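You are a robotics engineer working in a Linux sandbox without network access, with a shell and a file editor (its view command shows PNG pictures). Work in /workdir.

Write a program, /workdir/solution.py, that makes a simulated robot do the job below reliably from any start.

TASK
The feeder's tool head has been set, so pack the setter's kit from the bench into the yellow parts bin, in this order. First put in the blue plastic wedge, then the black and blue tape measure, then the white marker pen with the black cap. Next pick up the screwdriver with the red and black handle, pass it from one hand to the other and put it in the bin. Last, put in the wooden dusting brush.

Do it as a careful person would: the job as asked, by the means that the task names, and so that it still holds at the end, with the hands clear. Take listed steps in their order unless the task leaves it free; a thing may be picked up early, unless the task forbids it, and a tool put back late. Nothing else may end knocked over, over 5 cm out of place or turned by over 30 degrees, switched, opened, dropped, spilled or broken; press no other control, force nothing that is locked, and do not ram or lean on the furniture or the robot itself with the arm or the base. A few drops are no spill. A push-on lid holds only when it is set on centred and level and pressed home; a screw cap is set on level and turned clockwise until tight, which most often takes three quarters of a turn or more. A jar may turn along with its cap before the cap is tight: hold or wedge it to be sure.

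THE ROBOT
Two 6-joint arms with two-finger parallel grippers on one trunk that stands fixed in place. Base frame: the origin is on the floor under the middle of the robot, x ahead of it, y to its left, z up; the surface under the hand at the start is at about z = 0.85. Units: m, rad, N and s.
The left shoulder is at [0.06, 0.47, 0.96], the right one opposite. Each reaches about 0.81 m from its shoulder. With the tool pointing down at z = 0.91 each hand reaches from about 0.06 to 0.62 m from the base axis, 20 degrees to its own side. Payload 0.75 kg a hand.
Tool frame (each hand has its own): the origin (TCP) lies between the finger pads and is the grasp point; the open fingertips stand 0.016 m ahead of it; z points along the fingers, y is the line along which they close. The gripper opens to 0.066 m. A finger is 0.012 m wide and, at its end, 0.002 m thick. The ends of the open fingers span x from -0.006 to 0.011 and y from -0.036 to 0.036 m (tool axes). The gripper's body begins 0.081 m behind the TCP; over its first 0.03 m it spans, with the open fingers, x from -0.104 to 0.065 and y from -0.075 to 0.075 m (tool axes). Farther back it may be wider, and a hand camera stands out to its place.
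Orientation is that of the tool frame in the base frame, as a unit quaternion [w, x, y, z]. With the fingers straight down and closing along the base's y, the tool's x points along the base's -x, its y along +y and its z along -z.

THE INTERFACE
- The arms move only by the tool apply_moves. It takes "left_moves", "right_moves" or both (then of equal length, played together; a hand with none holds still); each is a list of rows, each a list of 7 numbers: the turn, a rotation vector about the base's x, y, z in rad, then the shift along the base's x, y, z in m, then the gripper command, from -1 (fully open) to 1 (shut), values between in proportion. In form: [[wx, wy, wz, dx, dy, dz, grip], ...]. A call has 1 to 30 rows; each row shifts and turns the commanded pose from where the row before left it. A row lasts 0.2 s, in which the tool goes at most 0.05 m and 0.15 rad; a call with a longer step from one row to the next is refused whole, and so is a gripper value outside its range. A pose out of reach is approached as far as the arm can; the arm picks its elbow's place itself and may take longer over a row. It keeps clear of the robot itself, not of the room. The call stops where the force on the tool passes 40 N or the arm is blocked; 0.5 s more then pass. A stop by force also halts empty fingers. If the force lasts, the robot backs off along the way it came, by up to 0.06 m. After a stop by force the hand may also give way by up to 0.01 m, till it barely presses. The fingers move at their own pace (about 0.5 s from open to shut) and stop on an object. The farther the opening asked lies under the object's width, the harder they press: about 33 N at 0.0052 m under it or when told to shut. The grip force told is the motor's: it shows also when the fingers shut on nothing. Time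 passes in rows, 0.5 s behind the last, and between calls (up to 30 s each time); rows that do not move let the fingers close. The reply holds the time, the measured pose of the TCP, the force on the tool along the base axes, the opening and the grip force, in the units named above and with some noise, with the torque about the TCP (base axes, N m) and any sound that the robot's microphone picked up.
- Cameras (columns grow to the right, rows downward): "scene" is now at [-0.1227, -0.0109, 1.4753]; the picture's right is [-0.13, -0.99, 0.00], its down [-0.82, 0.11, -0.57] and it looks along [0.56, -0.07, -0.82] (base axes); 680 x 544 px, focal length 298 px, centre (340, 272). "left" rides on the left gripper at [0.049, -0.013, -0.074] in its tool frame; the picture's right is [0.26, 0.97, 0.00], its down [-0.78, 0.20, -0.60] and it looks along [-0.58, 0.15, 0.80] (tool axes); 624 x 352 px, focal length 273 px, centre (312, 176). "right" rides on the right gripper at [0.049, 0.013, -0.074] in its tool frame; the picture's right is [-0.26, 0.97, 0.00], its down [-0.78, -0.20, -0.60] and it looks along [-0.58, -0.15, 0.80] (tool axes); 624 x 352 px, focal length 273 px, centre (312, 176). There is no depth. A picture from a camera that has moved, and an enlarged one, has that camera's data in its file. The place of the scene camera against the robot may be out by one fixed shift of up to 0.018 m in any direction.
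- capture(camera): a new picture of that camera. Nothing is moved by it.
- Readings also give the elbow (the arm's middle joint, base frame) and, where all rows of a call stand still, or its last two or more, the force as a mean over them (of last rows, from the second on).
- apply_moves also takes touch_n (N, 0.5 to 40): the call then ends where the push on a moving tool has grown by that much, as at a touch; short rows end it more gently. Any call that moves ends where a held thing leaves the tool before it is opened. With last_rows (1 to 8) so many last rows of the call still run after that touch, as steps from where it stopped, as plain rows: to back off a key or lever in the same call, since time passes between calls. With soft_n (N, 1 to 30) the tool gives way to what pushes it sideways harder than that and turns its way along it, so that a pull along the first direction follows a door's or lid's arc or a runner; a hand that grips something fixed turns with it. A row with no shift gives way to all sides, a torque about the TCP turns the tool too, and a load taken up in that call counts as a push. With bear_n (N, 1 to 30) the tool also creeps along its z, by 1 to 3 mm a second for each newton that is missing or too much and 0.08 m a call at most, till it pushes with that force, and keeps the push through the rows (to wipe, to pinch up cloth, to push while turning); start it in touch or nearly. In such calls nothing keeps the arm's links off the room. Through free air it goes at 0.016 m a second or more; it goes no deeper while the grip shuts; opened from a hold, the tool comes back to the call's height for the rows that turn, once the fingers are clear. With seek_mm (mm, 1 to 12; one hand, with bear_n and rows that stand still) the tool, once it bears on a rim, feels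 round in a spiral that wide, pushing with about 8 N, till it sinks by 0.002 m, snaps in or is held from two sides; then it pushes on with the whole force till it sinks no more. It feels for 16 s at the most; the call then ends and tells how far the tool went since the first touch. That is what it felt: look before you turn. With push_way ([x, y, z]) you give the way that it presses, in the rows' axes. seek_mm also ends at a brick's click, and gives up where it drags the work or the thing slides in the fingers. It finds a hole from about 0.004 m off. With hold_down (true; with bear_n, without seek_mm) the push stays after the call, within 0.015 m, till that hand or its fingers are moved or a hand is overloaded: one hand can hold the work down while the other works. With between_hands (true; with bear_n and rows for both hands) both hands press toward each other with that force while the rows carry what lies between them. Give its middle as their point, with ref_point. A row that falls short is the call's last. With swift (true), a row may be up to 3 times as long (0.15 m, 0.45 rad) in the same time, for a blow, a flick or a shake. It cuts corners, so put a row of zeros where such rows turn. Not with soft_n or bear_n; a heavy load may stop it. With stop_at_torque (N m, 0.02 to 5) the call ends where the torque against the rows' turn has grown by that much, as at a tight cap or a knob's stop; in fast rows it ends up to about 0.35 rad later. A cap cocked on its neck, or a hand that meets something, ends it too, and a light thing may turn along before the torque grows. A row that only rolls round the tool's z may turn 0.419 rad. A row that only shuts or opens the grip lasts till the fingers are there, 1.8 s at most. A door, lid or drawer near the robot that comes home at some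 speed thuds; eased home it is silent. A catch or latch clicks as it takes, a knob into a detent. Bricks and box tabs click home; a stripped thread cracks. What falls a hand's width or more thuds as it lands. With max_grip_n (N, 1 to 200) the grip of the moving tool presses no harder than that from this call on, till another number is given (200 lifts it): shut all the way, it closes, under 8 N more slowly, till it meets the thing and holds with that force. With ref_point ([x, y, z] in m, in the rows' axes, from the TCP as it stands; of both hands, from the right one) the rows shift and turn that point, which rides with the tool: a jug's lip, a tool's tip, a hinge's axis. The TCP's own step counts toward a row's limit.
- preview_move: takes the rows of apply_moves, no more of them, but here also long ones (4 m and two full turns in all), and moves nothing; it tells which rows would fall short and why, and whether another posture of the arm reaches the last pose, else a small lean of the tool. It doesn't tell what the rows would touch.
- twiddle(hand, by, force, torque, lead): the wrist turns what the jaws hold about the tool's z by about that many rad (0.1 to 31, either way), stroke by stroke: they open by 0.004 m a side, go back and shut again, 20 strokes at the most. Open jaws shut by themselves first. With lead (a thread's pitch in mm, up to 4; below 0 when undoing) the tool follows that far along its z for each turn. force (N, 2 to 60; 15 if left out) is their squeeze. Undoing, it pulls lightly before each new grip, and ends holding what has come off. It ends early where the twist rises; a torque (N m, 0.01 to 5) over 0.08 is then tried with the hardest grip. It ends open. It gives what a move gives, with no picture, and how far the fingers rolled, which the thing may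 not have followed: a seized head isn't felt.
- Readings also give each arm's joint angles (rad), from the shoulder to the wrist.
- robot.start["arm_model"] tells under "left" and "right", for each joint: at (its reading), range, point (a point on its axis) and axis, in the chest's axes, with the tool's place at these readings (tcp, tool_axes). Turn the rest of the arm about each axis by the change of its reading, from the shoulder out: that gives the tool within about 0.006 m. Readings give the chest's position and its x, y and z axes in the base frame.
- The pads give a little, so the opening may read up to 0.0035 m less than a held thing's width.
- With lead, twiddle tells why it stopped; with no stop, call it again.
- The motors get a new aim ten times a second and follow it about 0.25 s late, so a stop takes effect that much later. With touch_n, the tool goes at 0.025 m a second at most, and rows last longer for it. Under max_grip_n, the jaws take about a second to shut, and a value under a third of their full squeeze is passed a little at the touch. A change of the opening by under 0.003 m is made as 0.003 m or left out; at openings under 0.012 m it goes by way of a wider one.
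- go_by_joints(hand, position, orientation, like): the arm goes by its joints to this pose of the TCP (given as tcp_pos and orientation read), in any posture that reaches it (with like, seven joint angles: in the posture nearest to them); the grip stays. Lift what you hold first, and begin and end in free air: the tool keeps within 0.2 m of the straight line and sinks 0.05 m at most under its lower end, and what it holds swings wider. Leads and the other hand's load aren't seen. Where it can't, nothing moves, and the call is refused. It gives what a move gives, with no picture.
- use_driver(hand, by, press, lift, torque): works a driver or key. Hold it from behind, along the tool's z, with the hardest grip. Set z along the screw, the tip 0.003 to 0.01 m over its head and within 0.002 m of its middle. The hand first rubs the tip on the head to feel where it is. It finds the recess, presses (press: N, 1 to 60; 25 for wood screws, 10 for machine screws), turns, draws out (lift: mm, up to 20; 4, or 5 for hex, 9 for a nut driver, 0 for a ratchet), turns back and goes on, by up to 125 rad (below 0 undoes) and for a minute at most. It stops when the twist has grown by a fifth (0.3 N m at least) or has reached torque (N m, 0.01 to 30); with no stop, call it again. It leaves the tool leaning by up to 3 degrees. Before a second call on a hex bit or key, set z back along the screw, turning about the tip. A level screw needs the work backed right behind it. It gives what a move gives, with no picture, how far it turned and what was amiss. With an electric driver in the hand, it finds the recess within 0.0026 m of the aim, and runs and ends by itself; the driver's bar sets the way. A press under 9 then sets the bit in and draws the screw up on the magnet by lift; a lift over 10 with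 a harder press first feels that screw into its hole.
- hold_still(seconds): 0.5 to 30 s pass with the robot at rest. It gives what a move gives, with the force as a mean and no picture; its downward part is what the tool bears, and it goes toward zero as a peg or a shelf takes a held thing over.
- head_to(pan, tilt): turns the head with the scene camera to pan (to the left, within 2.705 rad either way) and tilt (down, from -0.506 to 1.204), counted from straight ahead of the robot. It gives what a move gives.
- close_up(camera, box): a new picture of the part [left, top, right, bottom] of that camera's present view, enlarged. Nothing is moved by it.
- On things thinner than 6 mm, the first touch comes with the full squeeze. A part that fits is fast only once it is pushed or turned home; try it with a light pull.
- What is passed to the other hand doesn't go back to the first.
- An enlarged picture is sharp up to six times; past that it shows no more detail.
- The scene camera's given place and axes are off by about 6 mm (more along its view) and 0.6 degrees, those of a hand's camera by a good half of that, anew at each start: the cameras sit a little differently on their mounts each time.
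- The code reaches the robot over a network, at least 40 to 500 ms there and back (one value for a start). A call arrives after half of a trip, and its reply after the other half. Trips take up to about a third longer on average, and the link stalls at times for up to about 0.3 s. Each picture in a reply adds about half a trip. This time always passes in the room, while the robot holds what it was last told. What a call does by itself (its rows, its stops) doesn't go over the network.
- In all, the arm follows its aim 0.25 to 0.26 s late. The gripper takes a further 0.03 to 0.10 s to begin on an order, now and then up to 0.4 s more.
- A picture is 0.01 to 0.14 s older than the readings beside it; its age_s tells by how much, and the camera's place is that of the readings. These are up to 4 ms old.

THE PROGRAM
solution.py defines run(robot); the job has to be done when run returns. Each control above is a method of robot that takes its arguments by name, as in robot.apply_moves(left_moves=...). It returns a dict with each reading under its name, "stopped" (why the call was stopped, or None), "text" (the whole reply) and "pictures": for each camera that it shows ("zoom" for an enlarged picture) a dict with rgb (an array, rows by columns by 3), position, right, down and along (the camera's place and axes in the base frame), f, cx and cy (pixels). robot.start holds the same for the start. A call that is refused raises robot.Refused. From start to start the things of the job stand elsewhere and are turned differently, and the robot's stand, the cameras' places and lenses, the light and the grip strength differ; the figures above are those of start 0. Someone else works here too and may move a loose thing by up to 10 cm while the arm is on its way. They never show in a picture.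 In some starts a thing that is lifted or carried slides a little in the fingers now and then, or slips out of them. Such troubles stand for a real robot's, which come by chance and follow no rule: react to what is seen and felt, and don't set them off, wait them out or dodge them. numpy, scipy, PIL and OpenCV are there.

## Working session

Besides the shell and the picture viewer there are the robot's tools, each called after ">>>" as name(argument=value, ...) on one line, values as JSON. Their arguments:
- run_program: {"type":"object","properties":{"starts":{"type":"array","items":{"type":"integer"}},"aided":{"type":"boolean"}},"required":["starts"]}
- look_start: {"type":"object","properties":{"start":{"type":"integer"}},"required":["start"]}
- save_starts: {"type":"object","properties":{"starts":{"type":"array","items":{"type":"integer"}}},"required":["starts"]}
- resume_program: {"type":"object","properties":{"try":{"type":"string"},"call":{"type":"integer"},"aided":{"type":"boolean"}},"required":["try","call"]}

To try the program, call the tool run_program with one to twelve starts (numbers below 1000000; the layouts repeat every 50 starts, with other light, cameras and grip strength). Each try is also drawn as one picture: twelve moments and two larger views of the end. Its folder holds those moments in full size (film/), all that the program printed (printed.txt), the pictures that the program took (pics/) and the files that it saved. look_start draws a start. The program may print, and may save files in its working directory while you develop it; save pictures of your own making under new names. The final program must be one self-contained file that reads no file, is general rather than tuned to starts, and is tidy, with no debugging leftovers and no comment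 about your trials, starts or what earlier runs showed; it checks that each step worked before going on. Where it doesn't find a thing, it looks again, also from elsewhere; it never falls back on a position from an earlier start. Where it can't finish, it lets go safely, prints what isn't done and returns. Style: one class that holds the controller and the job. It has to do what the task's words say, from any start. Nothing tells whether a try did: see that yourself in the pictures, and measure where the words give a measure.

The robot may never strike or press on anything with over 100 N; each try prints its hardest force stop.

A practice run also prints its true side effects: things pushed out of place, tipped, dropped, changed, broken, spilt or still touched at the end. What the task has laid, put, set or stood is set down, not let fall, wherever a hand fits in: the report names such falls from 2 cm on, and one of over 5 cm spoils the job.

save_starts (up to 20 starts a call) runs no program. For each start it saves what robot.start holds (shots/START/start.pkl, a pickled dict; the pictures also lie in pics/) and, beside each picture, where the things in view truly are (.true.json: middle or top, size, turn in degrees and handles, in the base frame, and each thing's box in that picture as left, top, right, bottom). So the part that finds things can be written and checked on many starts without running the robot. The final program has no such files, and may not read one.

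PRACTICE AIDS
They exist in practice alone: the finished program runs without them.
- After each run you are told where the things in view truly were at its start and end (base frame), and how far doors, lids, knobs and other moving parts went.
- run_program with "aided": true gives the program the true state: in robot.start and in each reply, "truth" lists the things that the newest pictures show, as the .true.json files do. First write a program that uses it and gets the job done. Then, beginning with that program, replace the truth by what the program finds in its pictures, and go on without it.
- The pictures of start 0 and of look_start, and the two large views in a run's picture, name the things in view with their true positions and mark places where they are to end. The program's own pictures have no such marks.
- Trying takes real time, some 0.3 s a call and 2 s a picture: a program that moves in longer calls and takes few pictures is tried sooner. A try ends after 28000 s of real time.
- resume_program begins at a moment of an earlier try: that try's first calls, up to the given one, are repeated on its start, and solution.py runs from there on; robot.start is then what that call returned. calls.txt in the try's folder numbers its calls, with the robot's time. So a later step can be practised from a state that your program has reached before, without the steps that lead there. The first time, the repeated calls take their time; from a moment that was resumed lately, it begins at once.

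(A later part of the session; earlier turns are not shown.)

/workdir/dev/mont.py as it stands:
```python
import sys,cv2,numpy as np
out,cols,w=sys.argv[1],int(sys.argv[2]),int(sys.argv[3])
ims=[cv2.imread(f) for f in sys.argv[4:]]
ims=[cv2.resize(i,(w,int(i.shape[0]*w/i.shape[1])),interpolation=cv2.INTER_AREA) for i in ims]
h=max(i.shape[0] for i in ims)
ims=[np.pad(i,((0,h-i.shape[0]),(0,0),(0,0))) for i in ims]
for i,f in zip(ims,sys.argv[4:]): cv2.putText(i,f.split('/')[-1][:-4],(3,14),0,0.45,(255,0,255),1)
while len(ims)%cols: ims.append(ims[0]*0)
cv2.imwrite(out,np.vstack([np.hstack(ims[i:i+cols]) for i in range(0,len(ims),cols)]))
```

View /workdir/tmp/a.png

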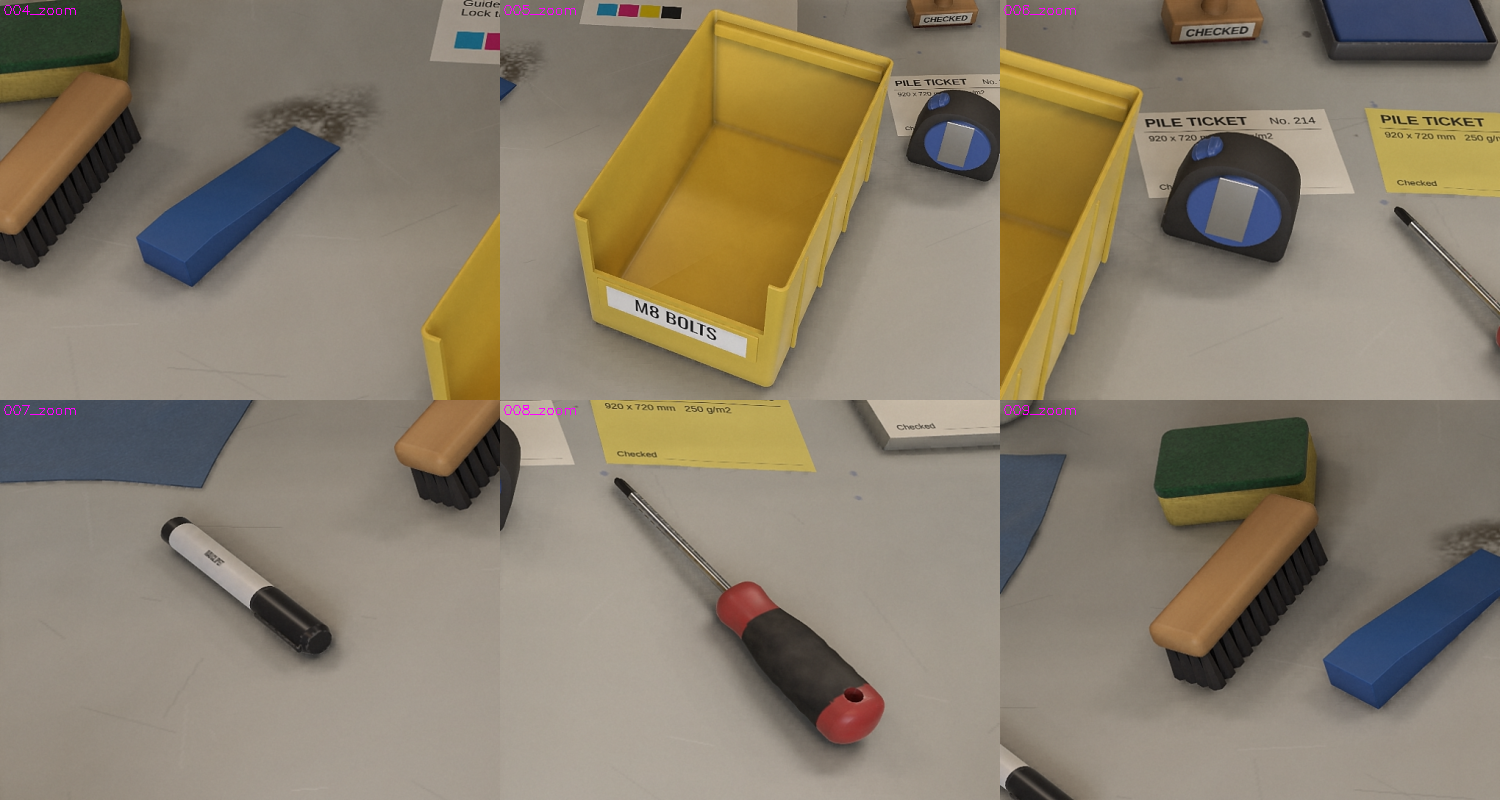

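View /workdir/tmp/b.png

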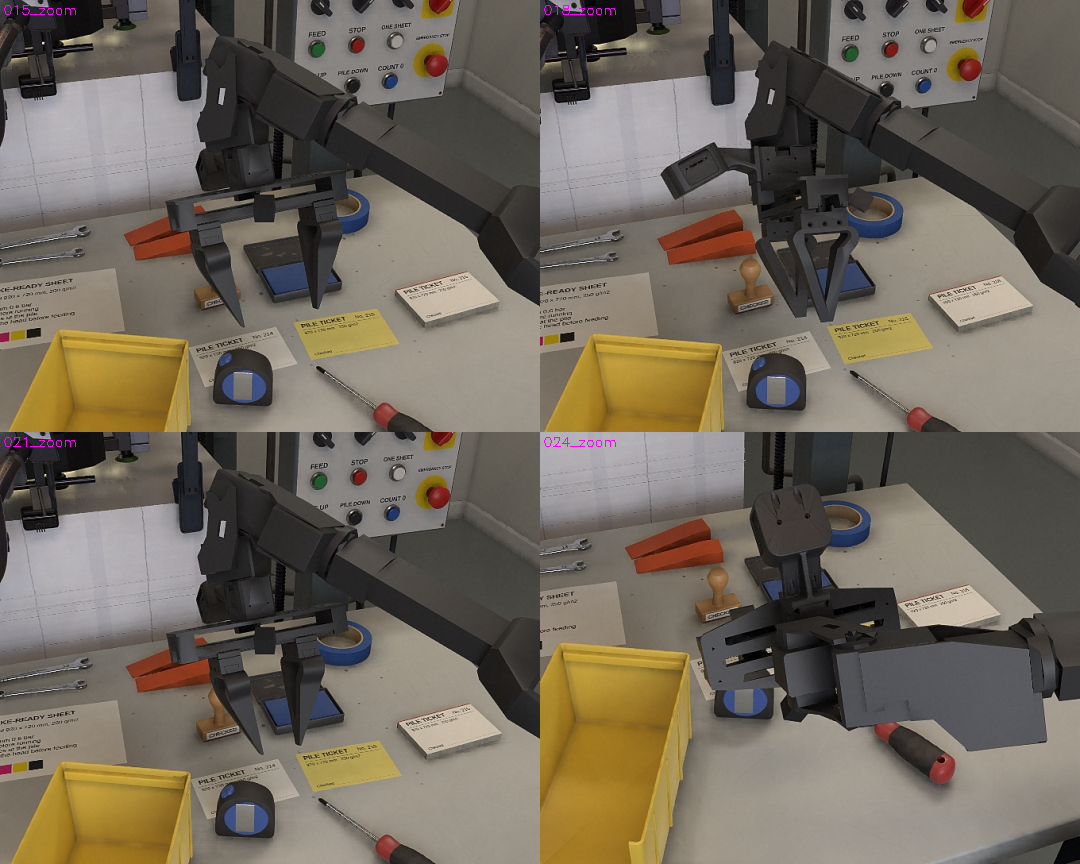

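```bash
cd /workdir && cat > dev/lib0.py <<'EOF'
import numpy as np, cv2, time, pickle
from scipy.spatial.transform import Rotation as Rot
np.set_printoptions(precision=4, suppress=True, linewidth=160)
DOWN=np.array([[-1,0,0],[0,1,0],[0,0,-1.]])
SH={'left':np.array([.06,.47,.96]),'right':np.array([.06,-.47,.96])}
def rv(v): return Rot.from_rotvec(np.array(v,float)).as_matrix()
def Rq(q): return Rot.from_quat([q[1],q[2],q[3],q[0]]).as_matrix()
def unit(v): v=np.array(v,float); return v/np.linalg.norm(v)
def frame(z,y):
    z=unit(z); y=np.array(y,float); y=unit(y-z*(y@z)); return np.stack([np.cross(y,z),y,z],1)
class C:
    def __init__(s,robot):
        s.r=robot; s.o=robot.start; s.g={'left':-1,'right':-1}; s.log=[]
    def pose(s,h): return np.array(s.o[h+'_tcp_pos']),Rq(s.o[h+'_orientation'])
    def raw(s,h,rows,**kw):
        s.o=s.r.apply_moves(**{h+'_moves':[[float(x) for x in r] for r in rows]},**kw); return s.o
    def go(s,step=0.04,rstep=0.13,hold=0,kw={},quiet=False,**T):
        n=1
        for h,(p,R) in T.items():
            p0,R0=s.pose(h)
            n=max(n,int(np.ceil(np.linalg.norm(np.array(p)-p0)/step)),int(np.ceil(Rot.from_matrix(R@R0.T).magnitude()/rstep)))
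        rows={}
        for h,(p,R) in T.items():
            p0,R0=s.pose(h); w=Rot.from_matrix(R@R0.T).as_rotvec()
            rows[h]=[[*(w/n),*((p-p0)/n),s.g[h]]]*n+[[0]*6+[s.g[h]]]*hold
        for i in range(0,n+hold,30):
            s.o=s.r.apply_moves(**{h+'_moves':[[float(x) for x in r] for r in v[i:i+30]] for h,v in rows.items()},**kw)
        for h,(p,R) in T.items():
            q,Q=s.pose(h)
            if not quiet: print('%.1f'%s.o['t'],h,np.array(p),'err',((q-p)*1000).round(1),np.degrees(Rot.from_matrix(Q@R.T).as_rotvec()).round(1),'F',s.o[h+'_force'],'gap',s.o[h+'_finger_gap'],s.o['stopped'])
        return s.o
    def shot(s,cam,tag='',box=None):
        o=s.r.capture(camera=cam) if box is None else s.r.close_up(camera=cam,box=[int(b) for b in box])
        pic=o['pictures'][cam if box is None else 'zoom']
        s.log.append(dict(cam=cam,tag=tag,pic=pic,truth=o.get('truth'),o={k:v for k,v in s.o.items() if k not in('pictures','text','truth')}))
        return pic
    def save(s): pickle.dump(s.log,open('log.pkl','wb'))
def proj(pic,P):
    d=np.array(P,float)-pic['position']
    z=d@pic['along']
    return np.stack([pic['cx']+pic['f']*(d@pic['right'])/z,pic['cy']+pic['f']*(d@pic['down'])/z],-1)
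def things(t):
    t=t['things'] if isinstance(t,dict) else t
    return {x['name']:x for x in t}
EOF
cat > dev/e2.py <<'EOF'
def run(robot):
    c=C(robot)
    c.go(left=([0.25,0.47,1.16],DOWN),right=([0.25,-0.47,1.16],DOWN))
    for i in range(3):
        o=c.raw('left',[[0]*6+[-1]]*2); print('zero',o['left_tcp_pos'],o['left_force'])
    for d in ([.002,0,0],[0,0,-.002],[0,0,.002]):
      for i in range(4):
        o=c.raw('left',[[0,0,0,*d,-1]]); print(d,o['left_tcp_pos'],o['left_force'])
    robot.head_to(pan=-0.1,tilt=0.75)
    pic=c.shot('scene','base')
    M=np.array([0.33,-0.05,1.12])
    ray=unit(M-pic['position'])
    z=unit(np.cross(ray,[0,0,-1])); z*=np.sign(z[1])
    for tag,y,g in (('x_open',np.cross(ray,z),-1),('x_shut',np.cross(ray,z),1),('y_shut',ray,1),('y2_shut',-ray,1)):
        R=frame(z,y); c.g['right']=g
        if tag=='y_shut': R=frame(z,np.cross(ray,z))@rv([0,0,np.pi/2])
        if tag=='y2_shut':
            c.go(right=(M+0.08*z,frame(z,np.cross(ray,z))))
            R=frame(z,np.cross(ray,z))@rv([0,0,-np.pi/2])
        c.go(right=(M+0.08*z,R),hold=2); c.go(right=(M+0.08*z,R),hold=2)
        print(c.o['right_joint angles'])
        u=proj(pic,M); c.shot('scene',tag,[u[0]-85,u[1]-68,u[0]+85,u[1]+68])
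    c.g['right']=-1
    c.go(right=([0.3,-0.3,1.14],DOWN))
    c.go(right=([0.25,-0.47,1.16],DOWN))
    T=things(robot.start['truth'])
    for h,names in (('left',['pile wedge','marker pen','dusting brush']),('right',['tape measure','cross screwdriver'])):
        for n in names:
            t=T[n]; yaw=np.radians((t['yaw']+90)%180-90); R=rv([0,0,yaw])@DOWN
            for dz in (0.13,0.06,0.03):
                c.go(**{h:(np.array([*t['centre'][:2],t['foot_top_z'][1]+dz]),R)},hold=1)
                c.shot(h,n+str(dz))
            c.go(**{h:(np.array([*t['centre'][:2],1.05]),R)},quiet=True)
        c.go(**{h:(np.array([0.38,0,1.08]),DOWN)}); c.shot(h,'bin')
        c.go(**{h:([0.25,SH[h][1],1.16],DOWN)})
    c.save()
EOF
cat dev/lib0.py dev/e2.py > solution.py
```

```text
(no output)
```

>>> run_program(starts=[0], aided=true)

```text
start 0: the program ran to its end; ended at 103 s after 74 calls; force stops 0; side effects: none; picture: runs/004_start0/film.png
truly, at the start (base frame, m): pile wedge middle [0.396, 0.224, 0.861], turned 5.0 degrees; parts bin middle [0.402, -0.069, 0.912], turned 25.0 degrees; tape measure middle [0.366, -0.259, 0.883], turned -43.0 degrees; marker pen middle [0.26, 0.243, 0.859], turned -126.0 degrees; cross screwdriver middle [0.367, -0.378, 0.865], turned 179.0 degrees; dusting brush middle [0.535, 0.206, 0.873], turned -85.0 degrees
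truly, at the end (base frame, m): pile wedge middle [0.396, 0.224, 0.861], turned 5.0 degrees; parts bin middle [0.402, -0.069, 0.912], turned 25.0 degrees; tape measure middle [0.366, -0.259, 0.883], turned -43.0 degrees; marker pen middle [0.26, 0.243, 0.859], turned -126.0 degrees; cross screwdriver middle [0.367, -0.378, 0.865], turned 179.0 degrees; dusting brush middle [0.535, 0.206, 0.873], turned -85.0 degrees; pile ticket middle [0.53, -0.5, 0.85], its own corners [[0.495, -0.435, 0.85], [0.489, -0.562, 0.85], [0.565, -0.566, 0.85], [0.571, -0.439, 0.851]], 100% lying open; pile ticket middle [0.53, -0.35, 0.85], its own corners [[0.49, -0.288, 0.85], [0.494, -0.415, 0.85], [0.57, -0.412, 0.851], [0.566, -0.285, 0.85]], 100% lying open; wiping cloth middle [0.567, 0.498, 0.851], its own corners [[0.461, 0.618, 0.851], [0.464, 0.381, 0.851], [0.665, 0.381, 0.851], [0.662, 0.618, 0.851]], 100% lying open
 -0.3  1. ] [-1.7  1.1  2.2] F [-5.4, -6.6, -4.6] gap 0.0 None
41.8 right [0.3373 0.0297 1.12  ] err [ 0.6 -1.3  3.4] [-1.3 -0.9  2. ] F [-5.7, -3.8, 0.2] gap 0.0 None
43.1 right [0.3373 0.0297 1.12  ] err [ 3.1 -0.3  4.7] [ 0.3 -0.6 -0.2] F [5.1, 3.4, 3.8] gap 0.0 None
[0.853, 0.216, 0.0, 1.756, 2.073, 0.731, -1.506]
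47.1 right [ 0.3  -0.3   1.14] err [-5.1  1.8  6.8] [ 0.7 -0.3  0.5] F [-8.8, -5.9, -10.0] gap 0.066 None
48.9 right [ 0.25 -0.47  1.16] err [ 6.8 -0.4 -0.2] [ 0.2  0.3 -0.1] F [9.3, 1.1, 7.3] gap 0.066 None
51.7 left [0.396 0.224 1.002] err [-0.9  1.9 -2.7] [ 0.6  0.4 -0.3] F [-11.7, 8.7, -2.5] gap 0.066 None
53.5 left [0.396 0.224 0.932] err [ 2.4 -0.8  5.4] [-0.1 -0.5 -0.1] F [1.1, -0.6, 6.9] gap 0.066 None
55.1 left [0.396 0.224 0.902] err [-0.8  0.9 -0.2] [-0.3 -0.2  0.2] F [1.8, -1.8, 5.3] gap 0.066 None
59.5 left [0.26  0.243 0.998] err [ 0.5  0.7 12.5] [ 2.1 -1.  -0.1] F [11.0, -10.4, 3.8] gap 0.066 None
61.6 left [0.26  0.243 0.928] err [-3.  -1.3 10. ] [-1.2 -1.2 -0.1] F [-0.2, -1.1, 6.3] gap 0.066 None
63.4 left [0.26  0.243 0.898] err [-1.2 -0.8  0.4] [-0.4 -0.2 -0.3] F [-0.2, -1.6, 7.0] gap 0.066 None
70.0 left [0.535 0.206 1.026] err [-11.5   2.8   7.8] [0.3 2.7 6.3] F [-10.5, 5.6, -2.7] gap 0.066 None
72.0 left [0.535 0.206 0.956] err [ -2.6   2.2 -22.7] [ 1.2  2.3 -0.1] F [26.0, -14.6, 3.4] gap 0.066 None
73.6 left [0.535 0.206 0.926] err [ 0.8  1.5 -1.9] [ 0.2 -0.2 -0.1] F [26.3, -13.6, 2.6] gap 0.066 None
77.2 left [0.38 0.   1.08] err [128.6 170.6 -34.4] [  0.7  -1.8 -71. ] F [-11.4, 8.1, -5.0] gap 0.066 None
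80.8 left [0.25 0.47 1.16] err [ 7.  -1.9  4.2] [ 0.8  0.  -0.3] F [9.3, -0.8, 8.0] gap 0.066 None
83.1 right [ 0.366 -0.259  1.047] err [-3.6 -2.1 -1.6] [-1.3  0.2  0.2] F [-10.6, -8.8, -5.3] gap 0.066 None
84.9 right [ 0.366 -0.259  0.977] err [1.1 1.1 3.7] [ 0.4 -0.4  0.2] F [0.9, 2.4, 6.8] gap 0.066 None
86.5 right [ 0.366 -0.259  0.947] err [ 0.9 -0.8 -0.2] [-0.3 -0.  -0.3] F [2.1, 0.2, 6.7] gap 0.066 None
90.5 right [ 0.367 -0.378  1.011] err [ 0.1 -0.2  9.3] [1.8 1.4 0.2] F [10.3, 4.4, 1.4] gap 0.066 None
92.3 right [ 0.367 -0.378  0.941] err [-1.1 -1.1  9.5] [ 0.6 -1.5 -0. ] F [2.8, -0.6, 6.5] gap 0.066 None
94.0 right [ 0.367 -0.378  0.911] err [0.  0.3 0.1] [-0.1  0.1 -0. ] F [2.8, 0.0, 7.7] gap 0.066 None
98.8 right [0.38 0.   1.08] err [  0.  -64.6  -3.6] [-0.7 -1.   0. ] F [-6.9, -11.1, -3.9] gap 0.066 None
102.4 right [ 0.25 -0.47  1.16] err [4.6 0.7 6. ] [ 0.9  0.  -0.1] F [9.4, 0.6, 8.1] gap 0.066 None
```

```bash
cd /workdir; ls runs/004_start0; head -34 runs/004_start0/printed.txt | cut -c1-200; P=runs/004_start0/pics; python3 dev/mont.py tmp/b.png 2 680 $P/*_zoom.png;  python3 dev/mont.py tmp/a.png 3 480 $(ls $P/*_left.png $P/*_right.png | grep -v 000_)
```

```text
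calls.txt
film
film.png
log.pkl
pics
printed.txt
solution.py
2.5 left [0.25 0.47 1.16] err [3.6 0.7 3.6] [-0.8  0.3 -0.1] F [10.4, 1.1, 8.2] gap 0.066 None
2.5 right [ 0.25 -0.47  1.16] err [3.8 2.5 2.8] [0.5 0.2 0.2] F [10.6, 0.6, 7.7] gap 0.066 None
zero [0.2534, 0.4721, 1.1634] [8.3, -1.0, 7.0]
zero [0.2532, 0.4721, 1.1633] [9.4, -0.8, 6.4]
zero [0.253, 0.4721, 1.1632] [8.9, -1.1, 6.1]
[0.002, 0, 0] [0.2529, 0.4723, 1.1632] [3.4, -1.7, 0.6]
[0.002, 0, 0] [0.2529, 0.4723, 1.1633] [-0.7, -0.9, -3.8]
[0.002, 0, 0] [0.253, 0.473, 1.1641] [-5.9, -1.3, -7.6]
[0.002, 0, 0] [0.2538, 0.473, 1.1646] [-7.6, 0.5, -8.1]
[0, 0, -0.002] [0.255, 0.473, 1.1646] [-3.7, 0.9, 0.2]
[0, 0, -0.002] [0.256, 0.4729, 1.1635] [0.9, -0.9, 7.2]
[0, 0, -0.002] [0.2564, 0.4729, 1.1615] [3.1, -0.3, 7.9]
[0, 0, -0.002] [0.2571, 0.4729, 1.1585] [3.4, -1.1, 7.9]
[0, 0, 0.002] [0.2571, 0.4729, 1.1584] [-0.1, -0.7, -2.3]
[0, 0, 0.002] [0.2567, 0.4731, 1.1598] [-6.0, -0.1, -10.2]
[0, 0, 0.002] [0.2561, 0.4729, 1.1613] [-5.2, -0.2, -10.5]
[0, 0, 0.002] [0.2556, 0.473, 1.1648] [-7.9, -0.4, -10.7]
23.8 right [0.3373 0.0297 1.12  ] err [-2.5 -2.6 -3.6] [-1.6  0.8 -0.7] F [-7.4, -12.0, -1.4] gap 0.066 None
25.2 right [0.3373 0.0297 1.12  ] err [-0.9  1.3 -1.9] [-0.1 -0.3 -0.3] F [-9.6, -9.7, -0.1] gap 0.066 None
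[0.866, 0.216, 0.0, 1.773, 2.096, 0.723, 0.044]
27.0 right [0.3373 0.0297 1.12  ] err [-0.6  0.  -0.6] [0.1 0.2 0.2] F [-9.5, -8.5, -1.9] gap 0.0 None
28.4 right [0.3373 0.0297 1.12  ] err [-0.9  0.1 -1. ] [-0.1 -0.1  0.2] F [-7.4, -6.5, -1.3] gap 0.0 None
[0.859, 0.216, 0.0, 1.768, 2.075, 0.733, 0.063]
32.6 right [0.3373 0.0297 1.12  ] err [ 4.2  0.7 -6.5] [-2.1  0.3 -1.3] F [-2.2, -5.3, -2.8] gap 0.0 None
34.1 right [0.3373 0.0297 1.12  ] err [0.  1.2 0.6] [-0.2  0.1 -0. ] F [-0.3, 2.4, -0.6] gap 0.0 None
[0.862, 0.216, 0.0, 1.763, 2.08, 0.724, 1.635]
38.0 right [0.3373 0.0297 1.12  ] err [-2.4 -0.3  1. ] [-1.7  1.1  2.2] F [-5.4, -6.6, -4.6] gap 0.0 None
41.8 right [0.3373 0.0297 1.12  ] err [ 0.6 -1.3  3.4] [-1.3 -0.9  2. ] F [-5.7, -3.8, 0.2] gap 0.0 None
43.1 right [0.3373 0.0297 1.12  ] err [ 3.1 -0.3  4.7] [ 0.3 -0.6 -0.2] F [5.1, 3.4, 3.8] gap 0.0 None
[0.853, 0.216, 0.0, 1.756, 2.073, 0.731, -1.506]
47.1 right [ 0.3  -0.3   1.14] err [-5.1  1.8  6.8] [ 0.7 -0.3  0.5] F [-8.8, -5.9, -10.0] gap 0.066 None
48.9 right [ 0.25 -0.47  1.16] err [ 6.8 -0.4 -0.2] [ 0.2  0.3 -0.1] F [9.3, 1.1, 7.3] gap 0.066 None
51.7 left [0.396 0.224 1.002] err [-0.9  1.9 -2.7] [ 0.6  0.4 -0.3] F [-11.7, 8.7, -2.5] gap 0.066 None
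53.5 left [0.396 0.224 0.932] err [ 2.4 -0.8  5.4] [-0.1 -0.5 -0.1] F [1.1, -0.6, 6.9] gap 0.066 None
```

View /workdir/tmp/b.png

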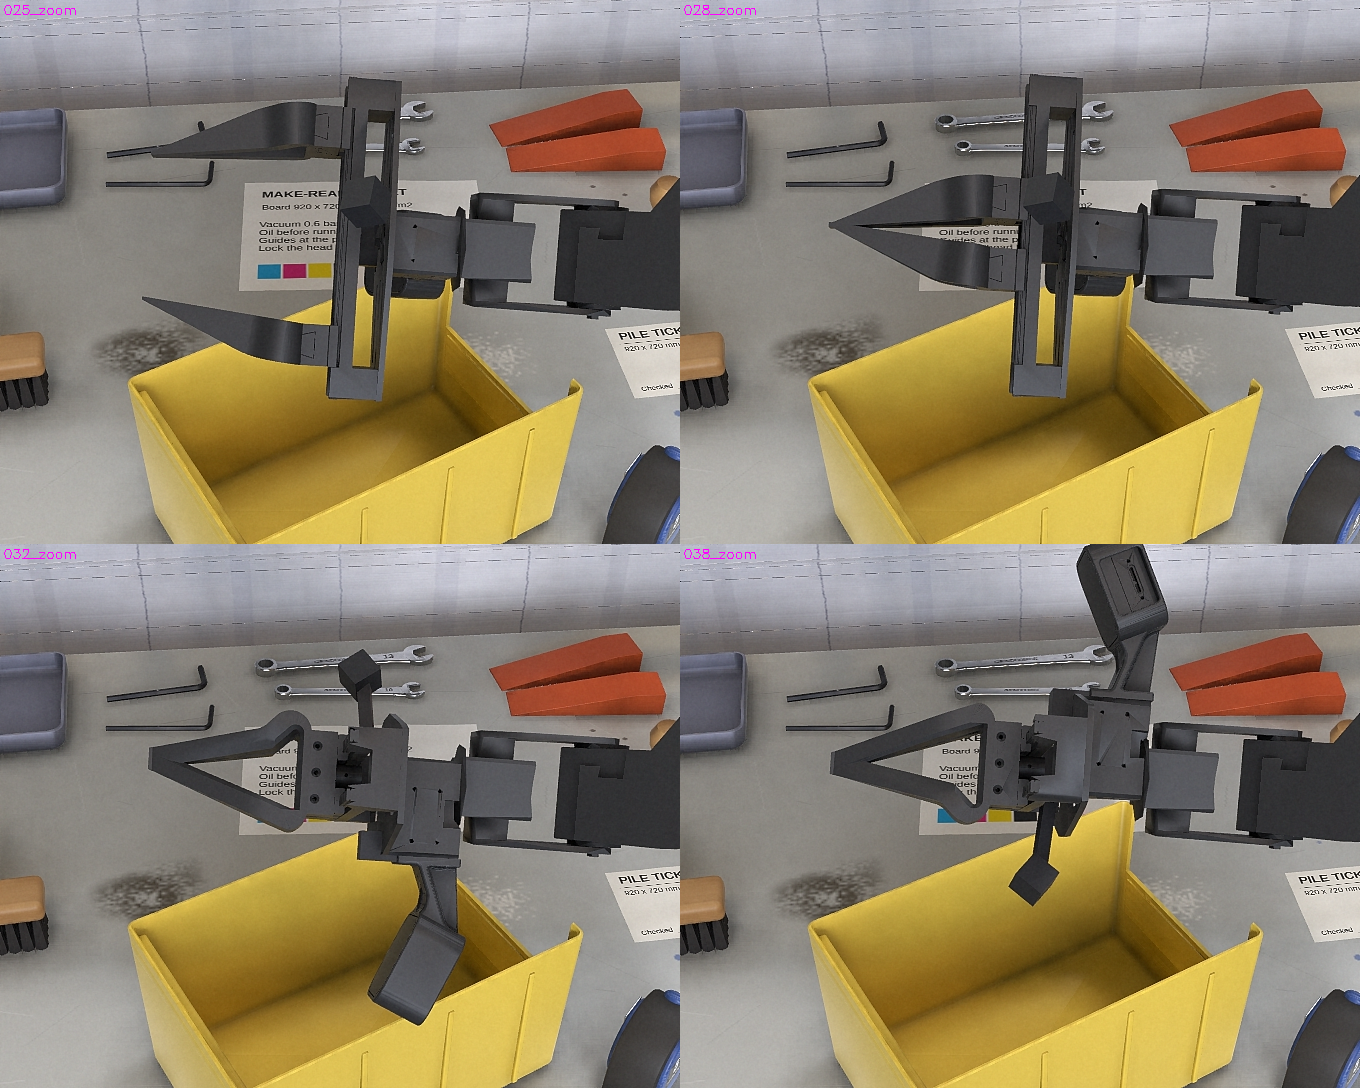

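View /workdir/tmp/a.png

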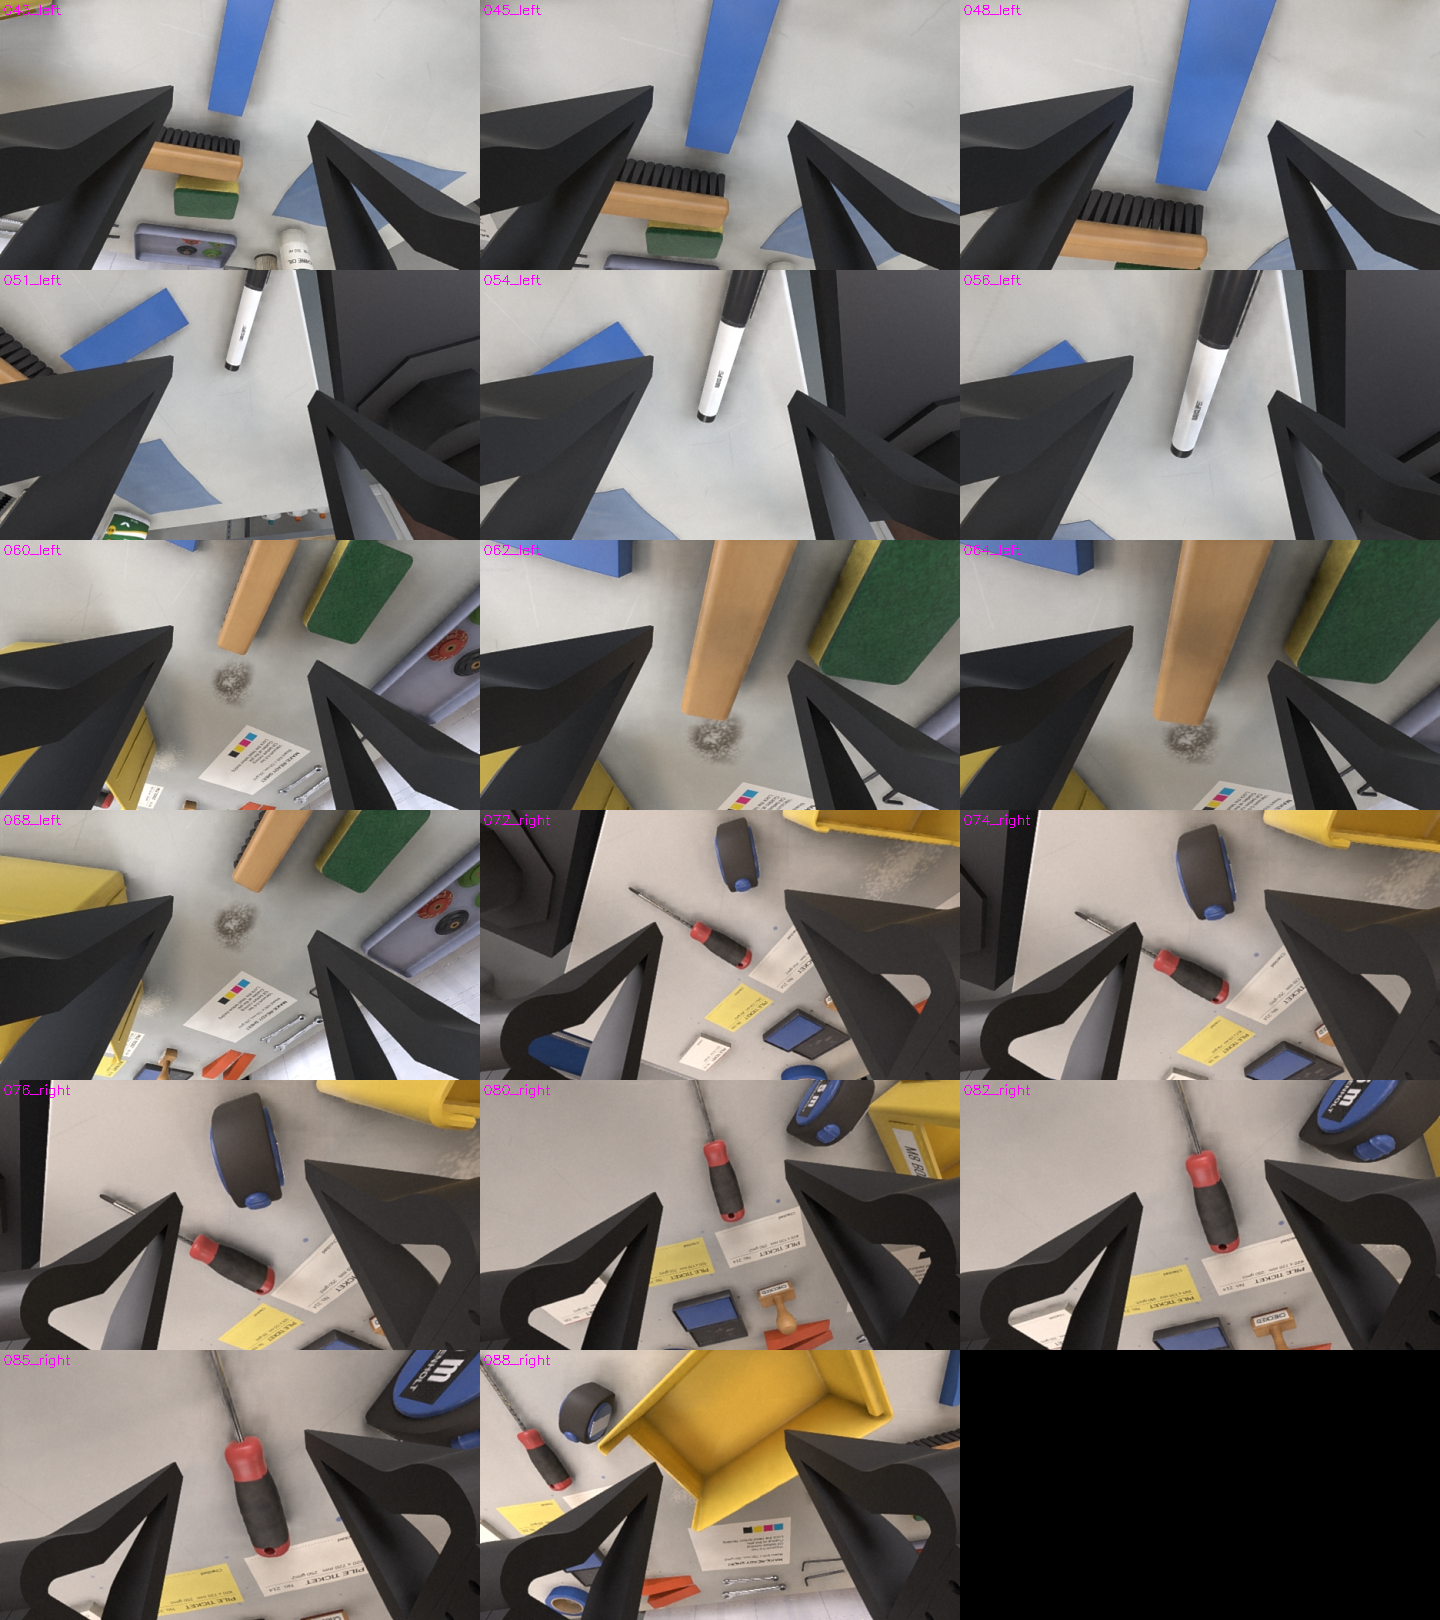

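```bash
cd /workdir && cat > dev/e3.py <<'EOF'
def run(robot):
    c=C(robot)
    c.go(left=([0.25,0.47,1.16],DOWN),right=([0.25,-0.47,1.16],DOWN),quiet=True)
    robot.head_to(pan=0,tilt=0.85)
    pic=c.shot('scene','base')
    T=things(c.log[-1]['truth'])
    for sgn in (1,-1):
        u=proj(pic,[[x,y*sgn,z] for x in (0.2,0.75) for y in (-0.03,0.58) for z in (0.85,0.9)])
        lo,hi=u.min(0),u.max(0)
        c.shot('scene','half%d'%sgn,[max(0,lo[0]),lo[1],min(680,hi[0]),hi[1]])
    for n in ['pile wedge','parts bin','tape measure','marker pen','cross screwdriver','dusting brush']:
        u=proj(pic,T[n]['centre']); w=pic['f']*(0.26 if 'bin' in n else 0.17)
        c.shot('scene',n,[u[0]-w,u[1]-w*.8,u[0]+w,u[1]+w*.8])
    c.save()
EOF
cat dev/lib0.py dev/e3.py > solution.py
```

```text
(no output)
```

>>> run_program(starts=[0,2,3,5,7,8,10,12], aided=true)

```text
start 0: the program ran to its end; ended at 8 s after 11 calls; force stops 0; side effects: none; picture: runs/005_start0/film.png
truly, at the start (base frame, m): pile wedge middle [0.396, 0.224, 0.861], turned 5.0 degrees; parts bin middle [0.402, -0.069, 0.912], turned 25.0 degrees; tape measure middle [0.366, -0.259, 0.883], turned -43.0 degrees; marker pen middle [0.26, 0.243, 0.859], turned -126.0 degrees; cross screwdriver middle [0.367, -0.378, 0.865], turned 179.0 degrees; dusting brush middle [0.535, 0.206, 0.873], turned -85.0 degrees
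truly, at the end (base frame, m): pile wedge middle [0.396, 0.224, 0.861], turned 5.0 degrees; parts bin middle [0.402, -0.069, 0.912], turned 25.0 degrees; tape measure middle [0.366, -0.259, 0.883], turned -43.0 degrees; marker pen middle [0.26, 0.243, 0.859], turned -126.0 degrees; cross screwdriver middle [0.367, -0.378, 0.865], turned 179.0 degrees; dusting brush middle [0.535, 0.206, 0.873], turned -85.0 degrees; pile ticket middle [0.53, -0.5, 0.85], its own corners [[0.495, -0.435, 0.85], [0.489, -0.562, 0.85], [0.565, -0.566, 0.85], [0.571, -0.439, 0.851]], 100% lying open; pile ticket middle [0.53, -0.35, 0.85], its own corners [[0.49, -0.288, 0.85], [0.494, -0.415, 0.85], [0.57, -0.412, 0.851], [0.566, -0.285, 0.85]], 100% lying open; wiping cloth middle [0.567, 0.498, 0.851], its own corners [[0.461, 0.618, 0.851], [0.464, 0.381, 0.851], [0.665, 0.381, 0.851], [0.662, 0.618, 0.851]], 100% lying open

start 2: the program ran to its end; ended at 8 s after 11 calls; force stops 0; side effects: none; picture: runs/005_start2/film.png
truly, at the start (base frame, m): pile wedge middle [0.582, 0.199, 0.861], turned -137.0 degrees; parts bin middle [0.48, 0.05, 0.912], turned -90.0 degrees; tape measure middle [0.464, -0.08, 0.883], turned 121.0 degrees; marker pen middle [0.395, 0.377, 0.859], turned 142.0 degrees; cross screwdriver middle [0.474, -0.181, 0.865], turned -175.0 degrees; dusting brush middle [0.579, 0.408, 0.873], turned 7.0 degrees
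truly, at the end (base frame, m): pile wedge middle [0.582, 0.199, 0.861], turned -137.0 degrees; parts bin middle [0.48, 0.05, 0.912], turned -90.0 degrees; tape measure middle [0.464, -0.08, 0.883], turned 121.0 degrees; marker pen middle [0.395, 0.377, 0.859], turned 142.0 degrees; cross screwdriver middle [0.474, -0.181, 0.865], turned -175.0 degrees; dusting brush middle [0.579, 0.408, 0.873], turned 7.0 degrees

start 3: the program ran to its end; ended at 7 s after 11 calls; force stops 0; side effects: none; picture: runs/005_start3/film.png
truly, at the start (base frame, m): pile wedge middle [0.461, 0.193, 0.861], turned 12.0 degrees; parts bin middle [0.562, -0.006, 0.912], turned -107.0 degrees; tape measure middle [0.349, -0.178, 0.883], turned 138.0 degrees; marker pen middle [0.471, 0.29, 0.859], turned -28.0 degrees; cross screwdriver middle [0.5, -0.435, 0.865], turned 83.0 degrees; dusting brush middle [0.633, 0.207, 0.873], turned 79.0 degrees
truly, at the end (base frame, m): pile wedge middle [0.461, 0.193, 0.861], turned 12.0 degrees; parts bin middle [0.562, -0.006, 0.912], turned -107.0 degrees; tape measure middle [0.349, -0.178, 0.883], turned 138.0 degrees; marker pen middle [0.471, 0.29, 0.859], turned -28.0 degrees; cross screwdriver middle [0.5, -0.435, 0.865], turned 83.0 degrees; dusting brush middle [0.633, 0.207, 0.873], turned 79.0 degrees

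start 5: the program ran to its end; ended at 5 s after 11 calls; force stops 0; side effects: none; picture: runs/005_start5/film.png
truly, at the start (base frame, m): pile wedge middle [0.559, 0.401, 0.861], turned 109.0 degrees; parts bin middle [0.525, 0.027, 0.912], turned 68.0 degrees; tape measure middle [0.303, -0.287, 0.883], turned -43.0 degrees; marker pen middle [0.446, 0.284, 0.859], turned -124.0 degrees; cross screwdriver middle [0.457, -0.138, 0.865], turned 179.0 degrees; dusting brush middle [0.592, 0.223, 0.873], turned 133.0 degrees; pile ticket middle [0.58, -0.4, 0.85], its own corners [[0.545, -0.335, 0.85], [0.539, -0.461, 0.85], [0.615, -0.465, 0.85], [0.621, -0.339, 0.851]], 100% lying open; ticket pad middle [0.6, -0.57, 0.855], turned -86.0 degrees
truly, at the end (base frame, m): pile wedge middle [0.559, 0.401, 0.861], turned 109.0 degrees; parts bin middle [0.525, 0.027, 0.912], turned 68.0 degrees; tape measure middle [0.303, -0.287, 0.883], turned -43.0 degrees; marker pen middle [0.446, 0.284, 0.859], turned -124.0 degrees; cross screwdriver middle [0.457, -0.138, 0.865], turned 179.0 degrees; dusting brush middle [0.592, 0.223, 0.873], turned 133.0 degrees

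start 7: the program ran to its end; ended at 5 s after 11 calls; force stops 0; side effects: none; picture: runs/005_start7/film.png
truly, at the start (base frame, m): pile wedge middle [0.429, 0.382, 0.861], turned -155.0 degrees; parts bin middle [0.472, 0.067, 0.912], turned -94.0 degrees; tape measure middle [0.361, -0.273, 0.883], turned -4.0 degrees; marker pen middle [0.381, 0.276, 0.859], turned 17.0 degrees; cross screwdriver middle [0.483, -0.424, 0.865], turned 69.0 degrees; dusting brush middle [0.586, 0.23, 0.873], turned 88.0 degrees
truly, at the end (base frame, m): pile wedge middle [0.429, 0.382, 0.861], turned -155.0 degrees; parts bin middle [0.472, 0.067, 0.912], turned -94.0 degrees; tape measure middle [0.361, -0.273, 0.883], turned -4.0 degrees; marker pen middle [0.381, 0.276, 0.859], turned 17.0 degrees; cross screwdriver middle [0.483, -0.424, 0.865], turned 69.0 degrees; dusting brush middle [0.586, 0.23, 0.873], turned 88.0 degrees

start 8: the program ran to its end; ended at 8 s after 11 calls; force stops 0; side effects: none; picture: runs/005_start8/film.png
truly, at the start (base frame, m): pile wedge middle [0.455, 0.242, 0.861], turned -91.0 degrees; parts bin middle [0.412, -0.069, 0.912], turned 9.0 degrees; tape measure middle [0.386, -0.429, 0.883], turned -53.0 degrees; marker pen middle [0.352, 0.302, 0.859], turned -95.0 degrees; cross screwdriver middle [0.495, -0.363, 0.865], turned 97.0 degrees; dusting brush middle [0.576, 0.178, 0.873], turned 109.0 degrees; pile ticket middle [0.58, -0.35, 0.85], its own corners [[0.54, -0.288, 0.85], [0.544, -0.415, 0.85], [0.62, -0.412, 0.851], [0.616, -0.285, 0.85]], 100% lying open
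truly, at the end (base frame, m): pile wedge middle [0.455, 0.242, 0.861], turned -91.0 degrees; parts bin middle [0.412, -0.069, 0.912], turned 9.0 degrees; tape measure middle [0.386, -0.429, 0.883], turned -53.0 degrees; marker pen middle [0.352, 0.302, 0.859], turned -95.0 degrees; cross screwdriver middle [0.495, -0.363, 0.865], turned 97.0 degrees; dusting brush middle [0.576, 0.178, 0.873], turned 109.0 degrees

start 10: the program ran to its end; ended at 7 s after 11 calls; force stops 0; side effects: none; picture: runs/005_start10/film.png
truly, at the start (base frame, m): pile wedge middle [0.529, 0.116, 0.861], turned 173.0 degrees; parts bin middle [0.311, -0.026, 0.912], turned -153.0 degrees; tape measure middle [0.241, -0.385, 0.883], turned 104.0 degrees; marker pen middle [0.336, 0.287, 0.859], turned -156.0 degrees; cross screwdriver middle [0.452, -0.363, 0.865], turned 92.0 degrees; dusting brush middle [0.54, 0.294, 0.873], turned 79.0 degrees
truly, at the end (base frame, m): pile wedge middle [0.529, 0.116, 0.861], turned 173.0 degrees; parts bin middle [0.311, -0.026, 0.912], turned -153.0 degrees; tape measure middle [0.241, -0.385, 0.883], turned 104.0 degrees; marker pen middle [0.336, 0.287, 0.859], turned -156.0 degrees; cross screwdriver middle [0.452, -0.363, 0.865], turned 92.0 degrees; dusting brush middle [0.54, 0.294, 0.873], turned 79.0 degrees; pile ticket middle [0.53, -0.5, 0.85], its own corners [[0.495, -0.435, 0.85], [0.489, -0.562, 0.85], [0.565, -0.566, 0.85], [0.571, -0.439, 0.851]], 100% lying open; pile ticket middle [0.53, -0.35, 0.85], its own corners [[0.49, -0.288, 0.85], [0.494, -0.415, 0.85], [0.57, -0.412, 0.851], [0.566, -0.285, 0.85]], 100% lying open; wiping cloth middle [0.567, 0.498, 0.851], its own corners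 [[0.461, 0.618, 0.851], [0.464, 0.381, 0.851], [0.665, 0.381, 0.851], [0.662, 0.618, 0.851]], 100% lying open

start 12: the program ran to its end; ended at 8 s after 11 calls; force stops 0; side effects: none; picture: runs/005_start12/film.png
truly, at the start (base frame, m): pile wedge middle [0.417, 0.222, 0.861], turned -178.0 degrees; parts bin middle [0.416, 0.077, 0.912], turned 88.0 degrees; tape measure middle [0.4, -0.117, 0.883], turned -177.0 degrees; marker pen middle [0.356, 0.458, 0.859], turned 49.0 degrees; cross screwdriver middle [0.43, -0.239, 0.865], turned -143.0 degrees; dusting brush middle [0.577, 0.399, 0.873], turned 77.0 degrees; pile ticket middle [0.58, -0.4, 0.85], its own corners [[0.545, -0.335, 0.85], [0.539, -0.461, 0.85], [0.615, -0.465, 0.85], [0.621, -0.339, 0.851]], 100% lying open; ticket pad middle [0.6, -0.57, 0.855], turned -86.0 degrees
truly, at the end (base frame, m): pile wedge middle [0.417, 0.222, 0.861], turned -178.0 degrees; parts bin middle [0.416, 0.077, 0.912], turned 88.0 degrees; tape measure middle [0.4, -0.117, 0.883], turned -177.0 degrees; marker pen middle [0.356, 0.458, 0.859], turned 49.0 degrees; cross screwdriver middle [0.43, -0.239, 0.865], turned -143.0 degrees; dusting brush middle [0.577, 0.399, 0.873], turned 77.0 degrees
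```

```bash
cd /workdir; cat > dev/data.py <<'EOF'
import pickle,glob,numpy as np,cv2
SHORT={'pile wedge':'wedge','parts bin':'bin','tape measure':'tape','marker pen':'marker','cross screwdriver':'screwdriver','dusting brush':'brush'}
def truth(t):
    t=t['things'] if isinstance(t,dict) else t
    return {SHORT[x['name']]:x for x in t if x['name'] in SHORT}
def load(p): return pickle.load(open(p,'rb'))
def bgr(pic): return np.ascontiguousarray(pic['rgb'][...,::-1])
def grid(ims,cols):
    ims=list(ims)
    while len(ims)%cols: ims.append(ims[0]*0)
    return np.vstack([np.hstack(ims[i:i+cols]) for i in range(0,len(ims),cols)])
EOF
cat > tmp/v.py <<'EOF'
import sys; sys.path.insert(0,'dev')
from data import *
ims=[]
for s in (0,2,3,5,7,8,10,12):
    L=load(f'runs/005_start{s}/log.pkl')
    for e in L:
        if e['tag']=='tape measure': ims.append(bgr(e['pic'])[142:402,190:490])
for s in (2,3,7,12):
    L=load(f'runs/005_start{s}/log.pkl')
    for e in L:
        if e['tag']=='dusting brush': ims.append(cv2.resize(bgr(e['pic'])[90:454,130:550],(300,260),interpolation=cv2.INTER_AREA))
cv2.imwrite('tmp/a.png',grid(ims,4))
# top view of the table
L=load('runs/005_start12/log.pkl'); pic=L[0]['pic']
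X,Y=np.meshgrid(np.arange(0.95,0.1,-0.0015),np.arange(0.8,-0.8,-0.0015),indexing='ij')
d=np.stack([X,Y,X*0+.85],-1)-pic['position']; z=d@pic['along']
im=cv2.remap(bgr(pic),(pic['cx']+pic['f']*(d@pic['right'])/z).astype('f4'),(pic['cy']+pic['f']*(d@pic['down'])/z).astype('f4'),cv2.INTER_CUBIC)
for x in np.arange(0.2,0.95,0.1):
    r=int((0.95-x)/.0015); cv2.line(im,(0,r),(25,r),(0,0,255)); cv2.putText(im,'%.1f'%x,(28,r),0,.4,(0,0,255))
for y in np.arange(-0.6,0.61,0.2):
    r=int((0.8-y)/.0015); cv2.line(im,(r,540),(r,566),(0,0,255)); cv2.putText(im,'%.1f'%y,(r,535),0,.4,(0,0,255))
cv2.imwrite('tmp/b.png',im)
EOF
python3 tmp/v.py
```

```text
(no output)
```

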